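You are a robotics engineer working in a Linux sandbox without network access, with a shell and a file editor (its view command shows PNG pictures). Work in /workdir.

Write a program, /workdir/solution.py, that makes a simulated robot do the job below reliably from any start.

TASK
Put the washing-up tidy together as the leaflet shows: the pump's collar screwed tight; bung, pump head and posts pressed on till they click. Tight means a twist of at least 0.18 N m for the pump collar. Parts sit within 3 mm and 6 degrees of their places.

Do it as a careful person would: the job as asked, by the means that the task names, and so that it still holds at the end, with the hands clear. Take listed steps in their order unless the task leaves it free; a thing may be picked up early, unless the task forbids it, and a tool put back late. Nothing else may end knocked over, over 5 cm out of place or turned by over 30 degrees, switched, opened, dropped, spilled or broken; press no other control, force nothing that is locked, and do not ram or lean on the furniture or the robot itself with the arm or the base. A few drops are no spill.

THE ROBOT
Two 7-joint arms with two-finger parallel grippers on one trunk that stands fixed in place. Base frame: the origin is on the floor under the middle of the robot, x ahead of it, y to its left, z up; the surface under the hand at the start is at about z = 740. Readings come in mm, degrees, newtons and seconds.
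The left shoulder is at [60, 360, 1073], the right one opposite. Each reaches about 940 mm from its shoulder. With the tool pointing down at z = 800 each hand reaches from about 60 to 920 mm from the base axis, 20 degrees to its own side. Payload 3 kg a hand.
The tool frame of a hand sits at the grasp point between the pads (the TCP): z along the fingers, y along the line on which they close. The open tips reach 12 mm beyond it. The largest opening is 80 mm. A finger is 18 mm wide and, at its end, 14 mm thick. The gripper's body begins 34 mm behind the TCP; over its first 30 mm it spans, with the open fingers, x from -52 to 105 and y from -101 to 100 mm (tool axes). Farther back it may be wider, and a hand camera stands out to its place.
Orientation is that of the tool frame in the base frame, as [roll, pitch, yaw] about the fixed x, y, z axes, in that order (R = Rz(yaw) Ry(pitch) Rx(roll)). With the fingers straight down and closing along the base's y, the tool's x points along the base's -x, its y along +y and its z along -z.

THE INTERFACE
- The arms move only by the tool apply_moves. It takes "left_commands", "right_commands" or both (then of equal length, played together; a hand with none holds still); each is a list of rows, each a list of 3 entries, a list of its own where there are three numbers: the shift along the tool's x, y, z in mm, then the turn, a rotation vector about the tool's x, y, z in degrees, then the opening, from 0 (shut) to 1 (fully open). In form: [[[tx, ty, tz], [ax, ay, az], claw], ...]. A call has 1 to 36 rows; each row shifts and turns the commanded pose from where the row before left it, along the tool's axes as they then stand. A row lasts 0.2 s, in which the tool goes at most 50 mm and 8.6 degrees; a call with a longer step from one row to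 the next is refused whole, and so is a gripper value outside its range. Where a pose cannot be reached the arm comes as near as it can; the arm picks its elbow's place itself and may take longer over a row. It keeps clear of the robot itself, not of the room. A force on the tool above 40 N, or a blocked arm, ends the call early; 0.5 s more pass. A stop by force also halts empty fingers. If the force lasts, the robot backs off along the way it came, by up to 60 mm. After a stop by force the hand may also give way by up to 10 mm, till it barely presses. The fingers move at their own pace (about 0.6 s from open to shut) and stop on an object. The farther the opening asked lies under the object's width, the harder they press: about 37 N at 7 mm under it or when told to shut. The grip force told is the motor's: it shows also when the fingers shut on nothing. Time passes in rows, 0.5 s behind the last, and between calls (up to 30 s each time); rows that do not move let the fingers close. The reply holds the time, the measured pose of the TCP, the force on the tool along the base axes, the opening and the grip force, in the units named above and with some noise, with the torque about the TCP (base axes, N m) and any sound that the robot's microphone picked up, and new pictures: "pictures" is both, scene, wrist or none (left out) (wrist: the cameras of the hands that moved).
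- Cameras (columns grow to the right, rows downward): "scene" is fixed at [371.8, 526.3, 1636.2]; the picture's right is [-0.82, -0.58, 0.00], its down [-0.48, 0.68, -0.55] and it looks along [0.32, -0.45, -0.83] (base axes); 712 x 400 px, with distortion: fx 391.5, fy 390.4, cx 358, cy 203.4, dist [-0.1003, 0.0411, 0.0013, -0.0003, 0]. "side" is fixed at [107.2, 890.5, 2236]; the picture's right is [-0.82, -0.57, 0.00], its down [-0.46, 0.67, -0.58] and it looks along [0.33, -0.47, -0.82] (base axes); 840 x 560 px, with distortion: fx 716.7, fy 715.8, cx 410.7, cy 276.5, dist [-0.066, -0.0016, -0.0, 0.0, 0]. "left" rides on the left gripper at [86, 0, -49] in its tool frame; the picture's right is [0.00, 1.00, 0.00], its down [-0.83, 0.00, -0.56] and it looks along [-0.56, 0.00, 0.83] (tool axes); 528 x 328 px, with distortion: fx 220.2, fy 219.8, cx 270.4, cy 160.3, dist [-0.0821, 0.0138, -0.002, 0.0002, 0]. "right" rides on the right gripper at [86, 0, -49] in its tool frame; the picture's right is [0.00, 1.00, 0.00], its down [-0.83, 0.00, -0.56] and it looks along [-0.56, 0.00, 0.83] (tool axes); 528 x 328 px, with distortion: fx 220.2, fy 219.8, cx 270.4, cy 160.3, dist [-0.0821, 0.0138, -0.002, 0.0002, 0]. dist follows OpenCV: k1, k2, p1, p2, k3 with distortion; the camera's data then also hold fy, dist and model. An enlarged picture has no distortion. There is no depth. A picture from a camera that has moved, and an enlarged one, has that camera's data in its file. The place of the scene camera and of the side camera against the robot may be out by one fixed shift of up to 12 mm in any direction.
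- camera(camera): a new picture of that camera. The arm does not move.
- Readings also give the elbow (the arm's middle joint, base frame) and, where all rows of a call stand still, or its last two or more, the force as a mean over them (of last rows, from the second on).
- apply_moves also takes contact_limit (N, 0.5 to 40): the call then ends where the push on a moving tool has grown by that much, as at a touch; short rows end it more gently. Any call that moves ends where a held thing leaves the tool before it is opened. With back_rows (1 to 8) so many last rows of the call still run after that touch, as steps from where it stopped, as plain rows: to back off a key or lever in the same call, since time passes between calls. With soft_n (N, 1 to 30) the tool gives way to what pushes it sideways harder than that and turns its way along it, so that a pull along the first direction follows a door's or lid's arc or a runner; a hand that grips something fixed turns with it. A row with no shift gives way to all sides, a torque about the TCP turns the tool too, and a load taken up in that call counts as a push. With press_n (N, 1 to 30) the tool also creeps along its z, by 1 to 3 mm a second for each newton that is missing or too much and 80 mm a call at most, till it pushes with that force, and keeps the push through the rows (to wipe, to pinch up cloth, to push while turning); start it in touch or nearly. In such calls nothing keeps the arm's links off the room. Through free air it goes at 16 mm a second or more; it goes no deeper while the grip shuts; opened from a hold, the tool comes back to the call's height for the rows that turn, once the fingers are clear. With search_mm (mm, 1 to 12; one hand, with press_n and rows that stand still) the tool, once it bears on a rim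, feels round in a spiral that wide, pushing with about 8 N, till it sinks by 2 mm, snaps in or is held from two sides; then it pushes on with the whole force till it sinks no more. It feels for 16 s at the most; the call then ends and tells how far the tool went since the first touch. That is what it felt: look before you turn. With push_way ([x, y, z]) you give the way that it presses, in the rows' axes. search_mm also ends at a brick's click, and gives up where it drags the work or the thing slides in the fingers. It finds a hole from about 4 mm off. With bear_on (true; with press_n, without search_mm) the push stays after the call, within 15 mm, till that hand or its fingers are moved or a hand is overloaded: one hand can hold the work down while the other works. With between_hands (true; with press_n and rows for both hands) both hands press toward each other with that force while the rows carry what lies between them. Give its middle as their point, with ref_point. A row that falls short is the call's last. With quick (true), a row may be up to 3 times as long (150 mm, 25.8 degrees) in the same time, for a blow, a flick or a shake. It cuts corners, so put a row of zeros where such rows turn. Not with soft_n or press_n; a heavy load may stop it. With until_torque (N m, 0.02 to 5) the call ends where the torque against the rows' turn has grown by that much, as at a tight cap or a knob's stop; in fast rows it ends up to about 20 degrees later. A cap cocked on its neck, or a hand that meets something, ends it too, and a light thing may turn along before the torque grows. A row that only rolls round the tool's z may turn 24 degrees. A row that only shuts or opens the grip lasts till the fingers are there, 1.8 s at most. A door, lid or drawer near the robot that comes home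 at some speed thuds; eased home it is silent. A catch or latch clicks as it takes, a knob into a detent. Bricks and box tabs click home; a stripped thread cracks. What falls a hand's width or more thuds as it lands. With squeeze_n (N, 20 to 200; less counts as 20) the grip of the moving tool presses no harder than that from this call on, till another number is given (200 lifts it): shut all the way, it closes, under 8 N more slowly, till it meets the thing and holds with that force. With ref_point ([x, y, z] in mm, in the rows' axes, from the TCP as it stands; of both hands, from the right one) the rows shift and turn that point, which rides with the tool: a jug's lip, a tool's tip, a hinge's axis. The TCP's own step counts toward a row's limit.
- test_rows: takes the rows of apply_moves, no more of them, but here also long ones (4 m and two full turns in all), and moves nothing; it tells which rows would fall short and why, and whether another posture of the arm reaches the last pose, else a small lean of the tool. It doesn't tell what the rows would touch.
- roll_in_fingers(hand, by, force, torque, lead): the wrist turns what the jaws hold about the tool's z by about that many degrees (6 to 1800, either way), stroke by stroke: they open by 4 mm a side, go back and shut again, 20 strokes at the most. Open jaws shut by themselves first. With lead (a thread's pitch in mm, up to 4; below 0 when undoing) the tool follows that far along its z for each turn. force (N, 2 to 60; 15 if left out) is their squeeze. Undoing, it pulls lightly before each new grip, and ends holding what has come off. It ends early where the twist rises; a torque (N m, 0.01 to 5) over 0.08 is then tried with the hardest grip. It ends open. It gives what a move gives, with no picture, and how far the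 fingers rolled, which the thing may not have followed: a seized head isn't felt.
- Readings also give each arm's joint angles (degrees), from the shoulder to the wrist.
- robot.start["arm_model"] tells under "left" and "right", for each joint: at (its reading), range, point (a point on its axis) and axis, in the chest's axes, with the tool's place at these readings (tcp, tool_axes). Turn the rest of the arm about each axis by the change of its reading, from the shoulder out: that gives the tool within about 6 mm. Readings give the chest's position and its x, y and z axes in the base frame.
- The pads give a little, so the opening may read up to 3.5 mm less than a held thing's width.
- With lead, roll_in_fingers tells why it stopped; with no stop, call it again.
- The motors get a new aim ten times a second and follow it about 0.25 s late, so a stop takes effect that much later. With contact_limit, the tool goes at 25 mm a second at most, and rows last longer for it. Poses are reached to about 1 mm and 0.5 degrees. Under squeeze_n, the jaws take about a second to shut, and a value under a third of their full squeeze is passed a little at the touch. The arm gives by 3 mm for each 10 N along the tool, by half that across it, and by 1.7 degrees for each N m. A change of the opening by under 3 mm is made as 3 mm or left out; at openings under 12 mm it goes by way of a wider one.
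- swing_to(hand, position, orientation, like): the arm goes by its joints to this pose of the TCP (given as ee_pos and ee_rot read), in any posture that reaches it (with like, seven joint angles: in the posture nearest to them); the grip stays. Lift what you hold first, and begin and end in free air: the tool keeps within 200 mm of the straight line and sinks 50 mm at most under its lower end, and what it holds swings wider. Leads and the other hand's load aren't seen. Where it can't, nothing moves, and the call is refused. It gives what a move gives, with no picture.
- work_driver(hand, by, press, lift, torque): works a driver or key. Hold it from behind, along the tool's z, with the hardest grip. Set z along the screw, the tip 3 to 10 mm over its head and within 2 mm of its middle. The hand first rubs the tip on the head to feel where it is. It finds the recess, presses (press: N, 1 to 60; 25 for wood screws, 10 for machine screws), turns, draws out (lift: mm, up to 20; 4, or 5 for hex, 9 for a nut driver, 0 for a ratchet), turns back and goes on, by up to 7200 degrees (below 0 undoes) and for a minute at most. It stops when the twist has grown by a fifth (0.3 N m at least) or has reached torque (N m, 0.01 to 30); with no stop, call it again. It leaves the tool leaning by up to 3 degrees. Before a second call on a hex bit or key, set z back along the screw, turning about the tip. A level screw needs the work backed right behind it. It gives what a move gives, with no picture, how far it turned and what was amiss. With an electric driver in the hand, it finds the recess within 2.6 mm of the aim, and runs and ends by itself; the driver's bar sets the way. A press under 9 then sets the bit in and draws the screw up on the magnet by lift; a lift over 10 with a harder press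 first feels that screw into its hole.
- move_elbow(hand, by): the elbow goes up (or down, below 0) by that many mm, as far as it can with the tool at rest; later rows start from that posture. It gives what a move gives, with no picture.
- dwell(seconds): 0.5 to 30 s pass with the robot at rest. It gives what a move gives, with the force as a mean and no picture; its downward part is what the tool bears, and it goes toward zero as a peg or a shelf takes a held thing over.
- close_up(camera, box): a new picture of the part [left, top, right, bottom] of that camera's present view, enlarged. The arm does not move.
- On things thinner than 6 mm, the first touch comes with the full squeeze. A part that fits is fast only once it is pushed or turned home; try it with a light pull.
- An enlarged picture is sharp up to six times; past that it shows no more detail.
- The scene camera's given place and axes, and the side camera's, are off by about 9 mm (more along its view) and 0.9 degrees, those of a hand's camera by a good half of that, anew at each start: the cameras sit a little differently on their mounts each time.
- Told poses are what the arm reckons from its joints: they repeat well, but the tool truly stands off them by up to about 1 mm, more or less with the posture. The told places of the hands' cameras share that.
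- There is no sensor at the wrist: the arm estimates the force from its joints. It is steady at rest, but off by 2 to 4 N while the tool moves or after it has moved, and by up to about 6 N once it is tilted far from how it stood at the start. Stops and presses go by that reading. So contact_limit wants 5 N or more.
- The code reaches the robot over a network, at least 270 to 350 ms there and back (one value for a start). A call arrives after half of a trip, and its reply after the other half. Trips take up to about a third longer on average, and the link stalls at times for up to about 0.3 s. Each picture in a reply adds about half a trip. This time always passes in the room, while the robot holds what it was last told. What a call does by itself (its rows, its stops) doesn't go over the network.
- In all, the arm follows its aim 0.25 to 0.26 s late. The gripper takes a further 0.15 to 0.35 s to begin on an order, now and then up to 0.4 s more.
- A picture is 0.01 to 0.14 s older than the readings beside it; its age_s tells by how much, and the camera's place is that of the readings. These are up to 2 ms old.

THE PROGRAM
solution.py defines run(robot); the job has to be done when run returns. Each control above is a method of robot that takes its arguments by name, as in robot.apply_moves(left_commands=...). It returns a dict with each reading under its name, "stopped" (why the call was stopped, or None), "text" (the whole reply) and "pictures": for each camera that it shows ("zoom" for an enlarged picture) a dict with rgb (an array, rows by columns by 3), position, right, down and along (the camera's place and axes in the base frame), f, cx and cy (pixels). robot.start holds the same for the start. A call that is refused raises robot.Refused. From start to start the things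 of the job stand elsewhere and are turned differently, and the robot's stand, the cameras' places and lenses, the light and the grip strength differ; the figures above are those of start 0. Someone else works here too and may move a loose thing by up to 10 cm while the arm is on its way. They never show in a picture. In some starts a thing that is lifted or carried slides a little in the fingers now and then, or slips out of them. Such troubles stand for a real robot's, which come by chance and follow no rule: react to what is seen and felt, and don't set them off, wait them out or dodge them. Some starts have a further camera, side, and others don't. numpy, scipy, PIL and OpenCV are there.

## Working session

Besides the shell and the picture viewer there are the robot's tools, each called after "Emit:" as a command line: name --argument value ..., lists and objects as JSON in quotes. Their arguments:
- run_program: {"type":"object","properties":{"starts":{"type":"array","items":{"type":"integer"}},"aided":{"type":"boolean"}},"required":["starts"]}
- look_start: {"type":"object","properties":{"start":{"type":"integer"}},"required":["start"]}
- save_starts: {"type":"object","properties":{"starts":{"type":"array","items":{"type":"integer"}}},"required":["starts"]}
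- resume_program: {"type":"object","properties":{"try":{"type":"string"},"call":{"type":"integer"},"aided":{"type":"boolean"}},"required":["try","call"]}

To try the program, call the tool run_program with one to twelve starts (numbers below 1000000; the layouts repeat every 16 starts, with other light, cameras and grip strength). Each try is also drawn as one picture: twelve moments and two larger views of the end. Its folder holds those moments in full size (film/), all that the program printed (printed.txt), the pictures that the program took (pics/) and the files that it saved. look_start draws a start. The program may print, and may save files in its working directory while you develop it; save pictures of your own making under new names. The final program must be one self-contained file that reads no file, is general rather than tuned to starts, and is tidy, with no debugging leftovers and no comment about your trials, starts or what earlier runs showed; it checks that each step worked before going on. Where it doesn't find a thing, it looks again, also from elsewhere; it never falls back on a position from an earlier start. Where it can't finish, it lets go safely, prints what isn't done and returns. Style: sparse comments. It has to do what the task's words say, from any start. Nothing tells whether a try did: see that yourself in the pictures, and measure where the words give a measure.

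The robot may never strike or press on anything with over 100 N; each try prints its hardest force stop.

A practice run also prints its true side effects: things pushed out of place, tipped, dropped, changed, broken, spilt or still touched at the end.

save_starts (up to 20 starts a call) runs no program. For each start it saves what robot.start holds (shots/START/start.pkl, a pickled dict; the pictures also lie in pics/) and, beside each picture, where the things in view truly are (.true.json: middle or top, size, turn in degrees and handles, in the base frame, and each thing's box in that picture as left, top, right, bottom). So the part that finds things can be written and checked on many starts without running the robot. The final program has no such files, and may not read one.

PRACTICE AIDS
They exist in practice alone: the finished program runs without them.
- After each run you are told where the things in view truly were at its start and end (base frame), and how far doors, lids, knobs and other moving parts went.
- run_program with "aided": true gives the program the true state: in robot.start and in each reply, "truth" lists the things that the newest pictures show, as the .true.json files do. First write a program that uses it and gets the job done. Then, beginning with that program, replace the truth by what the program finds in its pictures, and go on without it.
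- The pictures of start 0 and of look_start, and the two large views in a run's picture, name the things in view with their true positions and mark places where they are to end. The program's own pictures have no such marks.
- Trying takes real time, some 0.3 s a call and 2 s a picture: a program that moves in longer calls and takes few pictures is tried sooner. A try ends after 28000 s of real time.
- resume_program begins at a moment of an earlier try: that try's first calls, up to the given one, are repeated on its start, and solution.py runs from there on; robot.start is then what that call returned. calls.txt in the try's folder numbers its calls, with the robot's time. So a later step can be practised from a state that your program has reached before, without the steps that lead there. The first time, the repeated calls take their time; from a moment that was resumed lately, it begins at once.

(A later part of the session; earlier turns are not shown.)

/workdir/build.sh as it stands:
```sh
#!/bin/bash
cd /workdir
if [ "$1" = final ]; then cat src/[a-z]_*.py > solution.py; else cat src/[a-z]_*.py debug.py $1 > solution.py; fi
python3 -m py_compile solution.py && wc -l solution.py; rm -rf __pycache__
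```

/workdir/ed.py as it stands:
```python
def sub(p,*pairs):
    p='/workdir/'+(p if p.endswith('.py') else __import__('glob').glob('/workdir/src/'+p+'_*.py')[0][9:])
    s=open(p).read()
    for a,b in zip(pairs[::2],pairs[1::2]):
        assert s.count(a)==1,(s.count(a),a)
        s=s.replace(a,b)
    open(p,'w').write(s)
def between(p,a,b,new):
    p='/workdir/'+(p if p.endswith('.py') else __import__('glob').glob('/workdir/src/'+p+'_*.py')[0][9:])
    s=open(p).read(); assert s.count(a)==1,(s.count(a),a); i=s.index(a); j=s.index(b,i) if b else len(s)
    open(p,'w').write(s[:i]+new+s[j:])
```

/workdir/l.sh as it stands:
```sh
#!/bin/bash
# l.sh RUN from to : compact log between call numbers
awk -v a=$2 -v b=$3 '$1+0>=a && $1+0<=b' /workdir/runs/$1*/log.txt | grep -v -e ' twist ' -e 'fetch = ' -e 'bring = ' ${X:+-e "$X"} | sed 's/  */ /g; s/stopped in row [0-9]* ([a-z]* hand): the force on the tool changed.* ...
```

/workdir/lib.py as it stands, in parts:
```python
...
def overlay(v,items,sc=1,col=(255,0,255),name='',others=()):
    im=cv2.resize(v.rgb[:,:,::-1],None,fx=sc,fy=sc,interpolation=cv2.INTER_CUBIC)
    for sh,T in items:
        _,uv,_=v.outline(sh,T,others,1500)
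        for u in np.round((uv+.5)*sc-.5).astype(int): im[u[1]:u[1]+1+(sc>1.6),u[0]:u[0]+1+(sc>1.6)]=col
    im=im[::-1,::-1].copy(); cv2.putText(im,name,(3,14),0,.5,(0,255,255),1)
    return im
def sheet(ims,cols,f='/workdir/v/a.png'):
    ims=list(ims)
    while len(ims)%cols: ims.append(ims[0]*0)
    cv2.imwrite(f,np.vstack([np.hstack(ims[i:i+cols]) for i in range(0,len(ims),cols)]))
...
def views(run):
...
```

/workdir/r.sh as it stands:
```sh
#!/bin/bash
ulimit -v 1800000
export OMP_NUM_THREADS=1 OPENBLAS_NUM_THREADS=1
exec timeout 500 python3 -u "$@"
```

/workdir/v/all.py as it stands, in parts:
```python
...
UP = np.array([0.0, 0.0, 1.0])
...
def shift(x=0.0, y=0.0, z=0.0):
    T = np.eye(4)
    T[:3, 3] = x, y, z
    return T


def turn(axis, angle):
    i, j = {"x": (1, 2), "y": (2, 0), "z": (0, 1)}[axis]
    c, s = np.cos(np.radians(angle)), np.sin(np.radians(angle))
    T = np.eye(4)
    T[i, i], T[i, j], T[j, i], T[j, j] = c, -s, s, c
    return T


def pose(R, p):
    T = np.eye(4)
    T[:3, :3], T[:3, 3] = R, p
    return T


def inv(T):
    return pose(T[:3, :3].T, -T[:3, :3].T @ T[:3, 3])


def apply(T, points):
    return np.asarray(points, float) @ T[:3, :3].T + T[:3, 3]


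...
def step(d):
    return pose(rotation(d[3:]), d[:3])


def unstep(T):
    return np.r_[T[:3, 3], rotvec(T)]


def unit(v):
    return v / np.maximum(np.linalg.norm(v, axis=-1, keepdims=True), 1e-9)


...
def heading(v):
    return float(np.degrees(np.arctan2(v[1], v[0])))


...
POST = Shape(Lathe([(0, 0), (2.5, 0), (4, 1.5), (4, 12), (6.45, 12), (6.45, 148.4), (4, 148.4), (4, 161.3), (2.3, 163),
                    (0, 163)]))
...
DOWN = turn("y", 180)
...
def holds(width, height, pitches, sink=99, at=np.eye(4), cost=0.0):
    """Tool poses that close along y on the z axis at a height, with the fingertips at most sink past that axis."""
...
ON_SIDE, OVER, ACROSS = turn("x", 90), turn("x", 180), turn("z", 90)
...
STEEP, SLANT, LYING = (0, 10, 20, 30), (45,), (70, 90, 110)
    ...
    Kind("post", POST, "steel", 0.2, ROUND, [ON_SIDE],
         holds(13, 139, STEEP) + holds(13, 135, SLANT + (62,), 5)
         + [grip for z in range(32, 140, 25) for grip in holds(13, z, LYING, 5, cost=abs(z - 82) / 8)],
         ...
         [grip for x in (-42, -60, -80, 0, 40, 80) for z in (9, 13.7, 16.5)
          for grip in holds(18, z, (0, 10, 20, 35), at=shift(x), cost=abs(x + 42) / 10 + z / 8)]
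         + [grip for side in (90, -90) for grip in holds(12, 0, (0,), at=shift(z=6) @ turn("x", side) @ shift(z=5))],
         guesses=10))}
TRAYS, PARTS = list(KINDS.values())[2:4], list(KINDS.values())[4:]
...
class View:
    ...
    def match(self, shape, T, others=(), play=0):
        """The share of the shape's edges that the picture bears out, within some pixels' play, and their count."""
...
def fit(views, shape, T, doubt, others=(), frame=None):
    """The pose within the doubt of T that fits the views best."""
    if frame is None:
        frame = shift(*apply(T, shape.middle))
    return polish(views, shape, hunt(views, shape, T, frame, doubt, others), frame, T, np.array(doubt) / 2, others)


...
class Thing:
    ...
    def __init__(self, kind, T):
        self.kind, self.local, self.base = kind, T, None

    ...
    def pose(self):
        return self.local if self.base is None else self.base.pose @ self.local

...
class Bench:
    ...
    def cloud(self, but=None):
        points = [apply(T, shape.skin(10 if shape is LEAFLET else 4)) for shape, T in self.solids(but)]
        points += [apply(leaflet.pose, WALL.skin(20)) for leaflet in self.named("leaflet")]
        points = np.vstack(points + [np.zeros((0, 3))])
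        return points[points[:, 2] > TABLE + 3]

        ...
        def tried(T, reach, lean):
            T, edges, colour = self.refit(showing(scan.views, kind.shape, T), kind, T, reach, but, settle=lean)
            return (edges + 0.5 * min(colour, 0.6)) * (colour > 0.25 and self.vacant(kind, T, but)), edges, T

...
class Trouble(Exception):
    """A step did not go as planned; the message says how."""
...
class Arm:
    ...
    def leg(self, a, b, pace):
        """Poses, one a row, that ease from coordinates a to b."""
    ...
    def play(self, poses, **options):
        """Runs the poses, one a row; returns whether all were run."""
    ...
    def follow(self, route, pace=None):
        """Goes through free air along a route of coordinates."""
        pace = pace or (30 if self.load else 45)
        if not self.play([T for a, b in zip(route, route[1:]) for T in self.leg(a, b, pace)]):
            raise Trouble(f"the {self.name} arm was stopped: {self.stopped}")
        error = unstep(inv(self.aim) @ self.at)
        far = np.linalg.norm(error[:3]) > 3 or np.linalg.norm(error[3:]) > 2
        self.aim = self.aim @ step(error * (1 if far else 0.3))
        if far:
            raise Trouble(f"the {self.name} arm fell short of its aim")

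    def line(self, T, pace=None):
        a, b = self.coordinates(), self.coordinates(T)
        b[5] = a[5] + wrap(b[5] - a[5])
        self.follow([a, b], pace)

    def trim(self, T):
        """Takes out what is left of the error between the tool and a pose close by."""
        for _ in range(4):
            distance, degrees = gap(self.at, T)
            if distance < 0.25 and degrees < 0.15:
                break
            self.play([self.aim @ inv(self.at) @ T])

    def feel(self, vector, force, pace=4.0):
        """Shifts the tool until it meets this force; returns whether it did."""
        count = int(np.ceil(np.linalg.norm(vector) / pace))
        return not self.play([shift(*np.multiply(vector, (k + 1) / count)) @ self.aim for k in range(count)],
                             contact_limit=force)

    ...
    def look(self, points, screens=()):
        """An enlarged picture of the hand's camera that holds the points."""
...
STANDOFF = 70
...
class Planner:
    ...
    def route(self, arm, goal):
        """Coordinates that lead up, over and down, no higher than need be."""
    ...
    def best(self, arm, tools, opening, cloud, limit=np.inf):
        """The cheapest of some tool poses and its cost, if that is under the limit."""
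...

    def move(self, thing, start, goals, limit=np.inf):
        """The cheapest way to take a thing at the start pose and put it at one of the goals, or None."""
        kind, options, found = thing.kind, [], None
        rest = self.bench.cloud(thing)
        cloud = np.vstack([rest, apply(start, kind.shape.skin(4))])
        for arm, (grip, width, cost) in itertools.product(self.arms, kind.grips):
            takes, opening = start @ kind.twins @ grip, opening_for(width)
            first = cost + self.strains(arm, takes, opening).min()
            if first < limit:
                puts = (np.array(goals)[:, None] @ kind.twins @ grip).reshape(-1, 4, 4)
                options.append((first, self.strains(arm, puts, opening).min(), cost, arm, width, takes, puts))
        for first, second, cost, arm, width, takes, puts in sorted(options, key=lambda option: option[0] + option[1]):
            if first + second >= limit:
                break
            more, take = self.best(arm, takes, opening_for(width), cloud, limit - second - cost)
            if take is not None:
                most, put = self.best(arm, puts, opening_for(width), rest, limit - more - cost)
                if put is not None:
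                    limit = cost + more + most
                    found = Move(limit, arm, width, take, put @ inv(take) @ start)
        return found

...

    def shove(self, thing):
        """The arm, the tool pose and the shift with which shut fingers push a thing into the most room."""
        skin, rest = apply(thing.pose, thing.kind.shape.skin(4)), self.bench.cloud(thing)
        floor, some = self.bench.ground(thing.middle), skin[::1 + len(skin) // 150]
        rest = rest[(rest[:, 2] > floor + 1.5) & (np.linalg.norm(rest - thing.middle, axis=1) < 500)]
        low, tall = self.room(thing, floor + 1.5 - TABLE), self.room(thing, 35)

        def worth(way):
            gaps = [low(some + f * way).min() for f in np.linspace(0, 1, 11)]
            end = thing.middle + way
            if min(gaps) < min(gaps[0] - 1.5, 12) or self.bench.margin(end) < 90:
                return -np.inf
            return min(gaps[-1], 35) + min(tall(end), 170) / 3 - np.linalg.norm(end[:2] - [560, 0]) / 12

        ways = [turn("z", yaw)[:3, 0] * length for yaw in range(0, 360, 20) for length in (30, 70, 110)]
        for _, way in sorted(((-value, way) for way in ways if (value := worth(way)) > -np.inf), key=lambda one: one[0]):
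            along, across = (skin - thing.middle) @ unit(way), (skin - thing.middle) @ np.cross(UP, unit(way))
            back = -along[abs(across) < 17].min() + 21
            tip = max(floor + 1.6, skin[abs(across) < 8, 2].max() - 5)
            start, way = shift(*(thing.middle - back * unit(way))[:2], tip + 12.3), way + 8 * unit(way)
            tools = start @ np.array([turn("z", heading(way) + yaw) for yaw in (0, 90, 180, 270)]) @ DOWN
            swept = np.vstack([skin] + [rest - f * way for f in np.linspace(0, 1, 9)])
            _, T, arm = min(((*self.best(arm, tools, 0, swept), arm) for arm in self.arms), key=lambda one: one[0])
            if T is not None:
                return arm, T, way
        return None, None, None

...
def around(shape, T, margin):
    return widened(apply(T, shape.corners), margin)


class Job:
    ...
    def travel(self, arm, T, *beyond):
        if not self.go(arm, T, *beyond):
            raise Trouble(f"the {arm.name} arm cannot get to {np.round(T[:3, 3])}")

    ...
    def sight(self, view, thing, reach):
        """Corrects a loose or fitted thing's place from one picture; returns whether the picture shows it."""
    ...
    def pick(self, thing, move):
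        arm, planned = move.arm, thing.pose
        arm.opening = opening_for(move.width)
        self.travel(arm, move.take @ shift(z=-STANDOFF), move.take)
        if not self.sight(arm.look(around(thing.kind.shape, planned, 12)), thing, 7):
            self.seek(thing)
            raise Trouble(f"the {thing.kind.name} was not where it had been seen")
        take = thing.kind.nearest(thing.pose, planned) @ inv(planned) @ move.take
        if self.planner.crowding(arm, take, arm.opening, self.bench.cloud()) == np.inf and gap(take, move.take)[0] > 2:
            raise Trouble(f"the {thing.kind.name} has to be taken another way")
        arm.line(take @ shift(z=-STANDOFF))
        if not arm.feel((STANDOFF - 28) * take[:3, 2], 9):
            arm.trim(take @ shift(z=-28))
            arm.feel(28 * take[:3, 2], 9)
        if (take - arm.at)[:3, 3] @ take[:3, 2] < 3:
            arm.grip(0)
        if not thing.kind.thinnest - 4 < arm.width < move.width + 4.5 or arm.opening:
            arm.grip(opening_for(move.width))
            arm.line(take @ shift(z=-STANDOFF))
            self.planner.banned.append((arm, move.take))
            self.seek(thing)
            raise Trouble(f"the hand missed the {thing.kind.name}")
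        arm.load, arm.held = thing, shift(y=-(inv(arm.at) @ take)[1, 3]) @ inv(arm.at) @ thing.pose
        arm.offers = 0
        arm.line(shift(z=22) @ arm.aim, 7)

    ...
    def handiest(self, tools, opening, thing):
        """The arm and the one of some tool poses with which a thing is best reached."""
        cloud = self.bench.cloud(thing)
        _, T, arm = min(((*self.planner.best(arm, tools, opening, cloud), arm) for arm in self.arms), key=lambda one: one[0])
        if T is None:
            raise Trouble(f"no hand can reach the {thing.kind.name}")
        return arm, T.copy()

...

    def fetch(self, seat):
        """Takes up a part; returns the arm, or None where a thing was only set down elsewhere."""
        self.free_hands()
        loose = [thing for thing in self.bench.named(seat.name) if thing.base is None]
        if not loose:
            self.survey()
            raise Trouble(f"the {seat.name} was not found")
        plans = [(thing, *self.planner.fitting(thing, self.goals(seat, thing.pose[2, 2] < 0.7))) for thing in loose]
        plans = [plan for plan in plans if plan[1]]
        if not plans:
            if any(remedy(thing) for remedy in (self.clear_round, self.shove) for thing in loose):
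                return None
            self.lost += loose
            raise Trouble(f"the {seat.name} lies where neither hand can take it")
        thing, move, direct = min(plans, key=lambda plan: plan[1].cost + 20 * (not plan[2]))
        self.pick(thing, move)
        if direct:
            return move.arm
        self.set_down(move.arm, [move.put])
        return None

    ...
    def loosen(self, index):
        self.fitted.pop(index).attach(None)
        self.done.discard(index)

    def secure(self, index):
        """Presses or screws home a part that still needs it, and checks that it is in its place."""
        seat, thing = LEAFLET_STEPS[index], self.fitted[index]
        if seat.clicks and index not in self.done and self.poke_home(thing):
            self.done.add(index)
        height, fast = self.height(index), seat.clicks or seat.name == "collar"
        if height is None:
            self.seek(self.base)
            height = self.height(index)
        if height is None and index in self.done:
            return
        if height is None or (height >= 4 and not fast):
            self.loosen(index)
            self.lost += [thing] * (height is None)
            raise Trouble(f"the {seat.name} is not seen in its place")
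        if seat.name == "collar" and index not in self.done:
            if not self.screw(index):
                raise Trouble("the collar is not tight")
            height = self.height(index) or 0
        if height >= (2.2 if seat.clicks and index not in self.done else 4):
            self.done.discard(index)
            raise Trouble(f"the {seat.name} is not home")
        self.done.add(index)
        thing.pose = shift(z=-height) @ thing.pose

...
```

```bash
cd /workdir; cat > t.py <<'EOF'
from ed import *
between('g','    def shove(self, thing):','    def fetch(self, seat):','''    def hover(self, arm, T, thing):
        """Brings the shut fingertips over a pose beside a thing, as a new picture shows the thing to lie."""
        arm.opening, planned = 0, thing.middle
        self.travel(arm, shift(z=30) @ T, T)
        self.lost.append(thing)
        self.sight(arm.look(around(thing.kind.shape, thing.pose, 12)), thing, 7)
        T = shift(*(thing.middle - planned)[:2], 30) @ T
        arm.line(T)
        arm.trim(T)

    def shove(self, thing):
        """Pushes a thing out into more room; returns whether there was a way to."""
        arm, T, way = self.planner.shove(thing)
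        if arm:
            self.hover(arm, T, thing)
            if not arm.feel([0, 0, -30], 8):
                arm.feel(way, 9)
            arm.line(shift(*STANDOFF * UP - 8 * unit(way)) @ arm.aim, 15)
        return bool(arm)

    def topple(self, thing):
        """Rolls a bar that lies on its side onto its face by dragging its upper edge; returns whether it tried."""
        if thing.kind.name != "bar" or abs(thing.pose[2, 2]) > 0.5:
            return False
        top = shift(*thing.middle + (9 + 12.3) * UP) @ turn("z", heading(thing.pose[:, 2]))
        tools = np.array([top @ shift(x) @ turn("z", yaw) @ DOWN for x in (10, -10) for yaw in (0, 180)])
        _, T, arm = self.planner.handiest(tools, 0, self.bench.cloud(thing))
        if T is not None:
            way = unit(T[:3, 3] - top[:3, 3])
            self.hover(arm, T, thing)
            arm.feel([0, 0, -34], 6, 2)
            for vector in (-2.5 * UP, 7 * way, 10 * way - 2 * UP):
                arm.feel(vector, 25, 2)
            arm.line(shift(z=STANDOFF) @ arm.aim, 15)
        return T is not None

''')
sub('g','for remedy in (self.clear_round, self.shove)','for remedy in (self.topple, self.clear_round, self.shove)',
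'''        cloud = self.bench.cloud(thing)
        _, T, arm = min(((*self.planner.best(arm, tools, opening, cloud), arm) for arm in self.arms), key=lambda one: one[0])
''','''        _, T, arm = self.planner.handiest(tools, opening, self.bench.cloud(thing))
''')
sub('f','''    def move(self, thing, start''','''    def handiest(self, tools, opening, cloud):
        """The cost, the pose and the arm for the cheapest of some tool poses."""
        return min(((*self.best(arm, tools, opening, cloud), arm) for arm in self.arms), key=lambda one: one[0])

    def move(self, thing, start''',
'''            _, T, arm = min(((*self.best(arm, tools, 0, swept), arm) for arm in self.arms), key=lambda one: one[0])
''','''            _, T, arm = self.handiest(tools, 0, swept)
''',
'''        for _, way in sorted(((-value, way) for way in ways if (value := worth(way)) > -np.inf), key=lambda one: one[0]):
''','''        for way in sorted((way for way in ways if worth(way) > -np.inf), key=worth, reverse=True):
''')
sub('b','''cost=abs(x + 42) / 10 + z / 8)]
         + [grip for side in (90, -90) for grip in holds(12, 0, (0,), at=shift(z=6) @ turn("x", side) @ shift(z=5))],
''','''cost=abs(x + 42) / 10 + z / 8)],
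''')
EOF
./r.sh t.py; ./l.sh 025_start26 890 925 170 | cut -c1-170; ./l.sh 025_start27 1450 1470 170
```

```text
894 1734 ~ apply 11 [448.4 153.6 888.4] F [1.0, 0.2, 0.4] T -0.27 w 11.8 TOUCH
894 1734 press left 2.73 28
895 1737 ~ apply 28 [449.5 154.6 882.5] F [1.8, 0.9, 19.6] T -0.11 w 11.8 
896 1738 press = False 
898 1740 inspect = v175 post<441.5 144.0 772.5 t1.2 y-31.8> held [ 1.7 -1.6 3.3 -1.3 -0.7 -0. ] m 0.89 truth-est [-0.5 -0.4 1. ] tilt 180 dyaw -0.2 
898 1740 refit base 0.54/0.35 moved [-0.6 -0.2 0. 0. 0. -0.2]
898 1740 sight = True base<554.5 125.5 740.0 t0.0 y148.0> truth-est [-0.5 -1.5 -0.5] tilt 0 dyaw 0.0 
900 1742 ~ apply 8 [447.6 153.3 900.5] F [1.6, 0.7, -0.7] T -0.23 w 11.8 
905 1749 ~ apply 11 [447.8 153.2 882.9] F [0.7, -0.8, 1.0] T -0.05 w 11.8 
905 1749 press left 0.30 28
906 1752 ~ apply 28 [449.3 154.3 880.3] F [1.6, -1.2, 20.1] T -0.09 w 11.8 
907 1753 press = False 
907 1753 insert = True 
909 1757 secure 9
909 1757 poke_home post<443.0 145.2 749.1 t0.1 y-31.8>
912 1762 ~ apply 7 [442.5 145.5 928.1] F [0.4, -0.7, 0.9] T 0.19 w 0.0 TOUCH
912 1762 press left 8 33
913 1766 ~ apply 33 [446.9 143.5 927.9] F [0.9, 0.0, 1.5] T 0.08 w 0.0 TOUCH
913 1766 press = False 
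914 1767 TROUBLE the left arm fell short of its aim
914 1767 fit_part 9
914 1767 secure 9
914 1767 poke_home post<443.0 145.2 749.1 t0.1 y-31.8>
917 1772 ~ apply 7 [443.4 145.2 920.2] F [1.4, -0.7, 0.1] T 0.17 w 0.0 
917 1772 press left 8 33
918 1776 ~ apply 33 [446.8 142.8 915.1] F [0.7, -0.5, 2.6] T 0.01 w 0.0 TOUCH
918 1776 press = False 
919 1777 TROUBLE the left arm fell short of its aim
919 1777 fit_part 9
919 1777 secure 9
919 1777 poke_home post<443.0 145.2 749.1 t0.1 y-31.8>
922 1782 ~ apply 7 [443.5 145.2 919.6] F [1.3, 0.4, 1.2] T 0.17 w 0.0 
922 1782 press left 8 33
923 1786 ~ apply 33 [447. 143.2 914.5] F [1.6, -0.8, 31.3] T -0.01 w 0.0 
924 1786 press = False 
1450 2881 ~ apply 11 [ 276.1 -276.6 886.8] F [-2.2, -5.2, 4.1] T -0.19 w 11.3 
1450 2881 press right -0.70 28
1451 2883 ~ apply 28 [ 276. -276.7 881.2] F [-5.4, -4.3, 13.9] T 0.0 w 11.3 
1452 2884 press = False 
1452 2884 insert = True 
1454 2888 secure 9
1454 2888 poke_home post<264.0 -280.5 746.1 t0.7 y-66.3>
1459 2902 ~ apply 7 [ 265.5 -283.6 920.9] F [1.0, 0.4, 6.5] T 0.11 w 0.0 
1459 2902 press left 8 33
1460 2905 ~ apply 33 [ 260. -286.6 914.3] F [-9.8, 1.2, 27.2] T 0.13 w 0.0 
1461 2907 TROUBLE the left arm fell short of its aim
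1461 2907 fit_part 9
1461 2907 secure 9
1461 2907 poke_home post<264.0 -280.5 746.1 t0.7 y-66.3>
1463 2910 TROUBLE the left arm fell short of its aim
1463 2910 fit_part 9
1463 2910 secure 9
1463 2910 poke_home post<264.0 -280.5 746.1 t0.7 y-66.3>
1466 2914 ~ apply 7 [ 264.8 -283.1 920.3] F [0.1, -0.9, 6.1] T 0.11 w 0.0 
1466 2914 press left 8 33
1467 2918 ~ apply 33 [ 259. -286.1 913.6] F [-10.0, 1.4, 25.4] T 0.01 w 0.0 
1468 2920 TROUBLE the left arm fell short of its aim
1468 2920 GAVE UP 9
1468 2920 fit_part 10
1468 2920 fetch bar
1468 2920 fitting = (Move(8.3 right w18 <539.9 94.0 757.9 t19.5 y-89.8> -> <330.8 -363.4 903.0 t0.0 y-51.2>) True) 
1468 2920 pick bar<540.0 135.8 741.0 t0.5 y-89.9> Move(8.3 right w18 <539.9 94.0 757.9 t19.5 y-89.8> -> <330.8 -363.4 903.0 t0.0 y-51.2>)
```

```bash
cd /workdir; grep -h -c 'poke_home = False' runs/0[12]*/log.txt | tr '\n' ' '; echo; cat > t.py <<'EOF'
from pl import *
ims=[]
for run in ('025_start26','025_start27'):
    V,L=views(run)
    for n,v in V.items():
        ps=[T for k,T in v.d['things'] if k=='post' and abs(T[2,2])<.5]
        if ps and not v.d['load'] and np.linalg.norm(v.d['at'][:3,3]-apply(ps[0],POST.middle))<130:
            T=ps[0]; r=[]
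            for F in (T,T@shift(z=163)@OVER):
                P=fit([v],POST,F,[5,5,.3,.2,.2,4],[]); r.append((P,v.match(POST,P,[])[0]))
            print(run,n,[round(x[1],2) for x in r],[(t['tilt'],t['yaw']) for t in v.d['truth'] if t['name']=='rail post'])
            if len(ims)<4: ims.append(overlay(v,[],1.3,name=str(n)))
sheet(ims,2)
EOF
./r.sh t.py
```

```text
0 0 0 0 0 0 0 0 0 0 0 0 1 1 0 1 1 1 2 1 
025_start26 164 [np.float64(0.35), np.float64(0.35)] [(0, 13.0), (96, -8.0)]
025_start26 166 [np.float64(0.73), np.float64(0.74)] [(0, 13.0), (90, 62.0)]
025_start26 167 [np.float64(0.8), np.float64(0.75)] [(0, 13.0), (90, 62.0)]
025_start26 170 [np.float64(0.63), np.float64(0.71)] [(0, 13.0), (90, 92.0)]
025_start26 172 [np.float64(0.54), np.float64(0.56)] [(0, 13.0), (90, 60.0)]
025_start26 173 [np.float64(0.69), np.float64(0.74)] [(0, 13.0), (90, 60.0)]
025_start27 241 [np.float64(0.79), np.float64(0.77)] [(88, -39.0), (1, 144.0)]
025_start27 244 [np.float64(0.63), np.float64(0.74)] [(90, 140.0), (1, 144.0)]
025_start27 254 [np.float64(0.67), np.float64(0.66)] [(90, 120.0), (1, 144.0)]
025_start27 255 [np.float64(0.48), np.float64(0.47)] [(90, 120.0), (1, 144.0)]
025_start27 264 [np.float64(0.78), np.float64(0.83)] [(90, 120.0), (1, 143.0)]
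025_start27 265 [np.float64(0.69), np.float64(0.55)] [(90, 120.0), (1, 143.0)]
025_start27 268 [np.float64(0.74), np.float64(0.68)] [(90, 120.0), (1, 143.0)]
025_start27 270 [np.float64(0.64), np.float64(0.65)] [(90, 150.0), (1, 143.0)]
025_start27 271 [np.float64(0.62), np.float64(0.63)] [(90, 150.0), (1, 143.0)]
```

View /workdir/v/a.png

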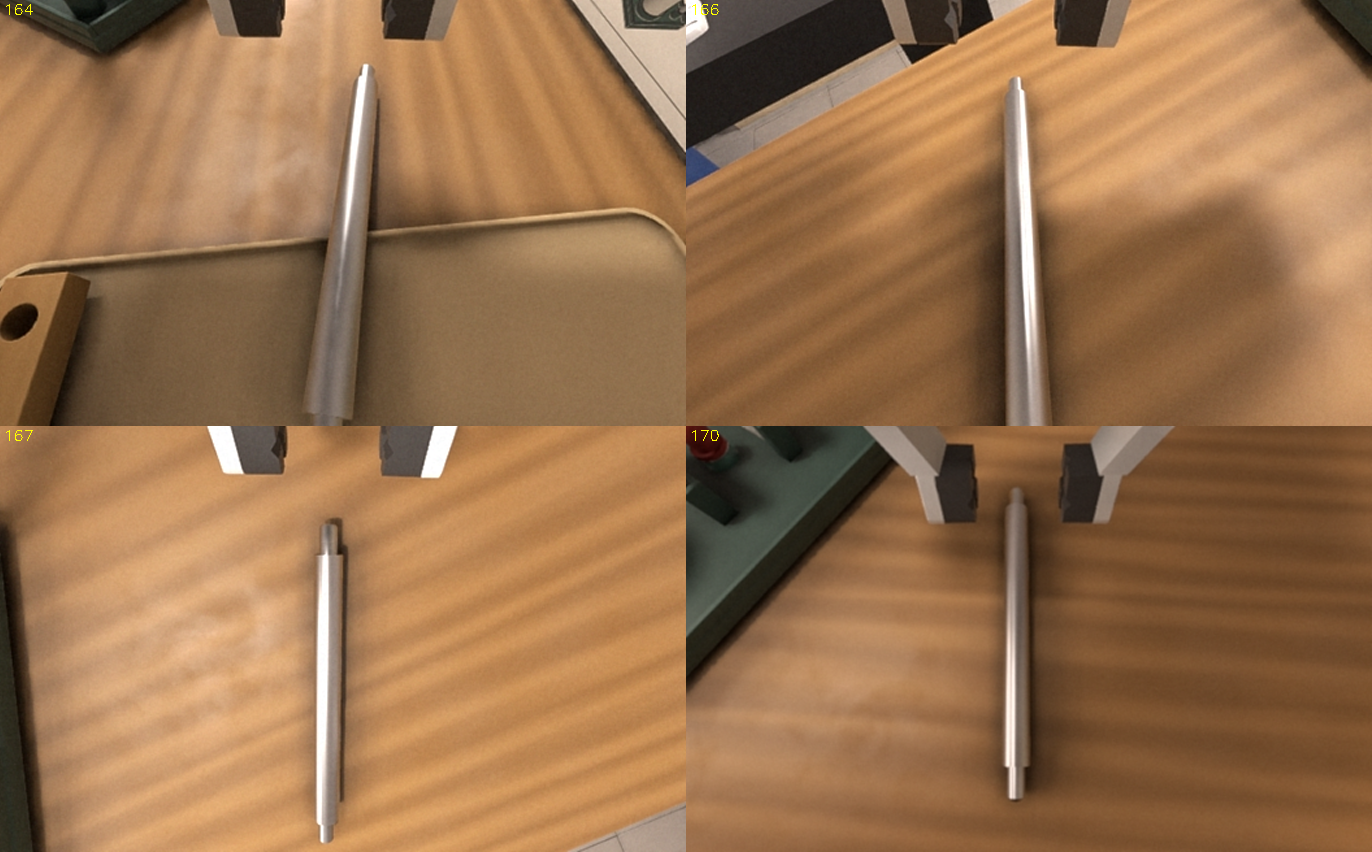

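```bash
cd /workdir; cat > t.py <<'EOF'
from ed import *
between('e','''        if not self.play([T for a, b in zip(route, route[1:]) for T in self.leg(a, b, pace)]):''','    def line(self','''        poses = [T for a, b in zip(route, route[1:]) for T in self.leg(a, b, pace)]
        for _ in range(2):
            if not self.play(poses):
                raise Trouble(f"the {self.name} arm was stopped: {self.stopped}")
            error = unstep(inv(self.aim) @ self.at)
            off = max(np.linalg.norm(error[:3]) / 3, np.linalg.norm(error[3:]) / 2)
            poses, self.aim = [self.aim] * 2, self.aim @ step(error * (1 if off > 1 else 0.3))
            if off <= 1:
                return
            if off > 4:
                break
        raise Trouble(f"the {self.name} arm fell short of its aim")

''')
sub('b','holds(13, 135, SLANT + (62,), 5)','holds(13, 135, SLANT + (62,), 5) + holds(13, 28, (118, 135), 5)')
sub('d','self.kind, self.local, self.base = kind, T, None','self.kind, self.local, self.base, self.fallen = kind, T, None, False')
sub('g','''        arm.offers = 0
        arm.line''','''        arm.offers, thing.fallen = 0, thing.fallen or abs(thing.pose[2, 2]) < 0.7
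        arm.line''',
'''        if height >= (2.2 if seat''','''        if seat.name == "post" and thing.fallen and index not in self.done and height < 2.2:
            self.loosen(index)
            thing.pose = thing.pose @ shift(z=POST.corners[:, 2].max()) @ OVER
            raise Trouble("the post does not click, so it has to be turned end for end")
        if height >= (2.2 if seat''')
EOF
./r.sh t.py; ./build.sh
```

```text
2142 solution.py
```

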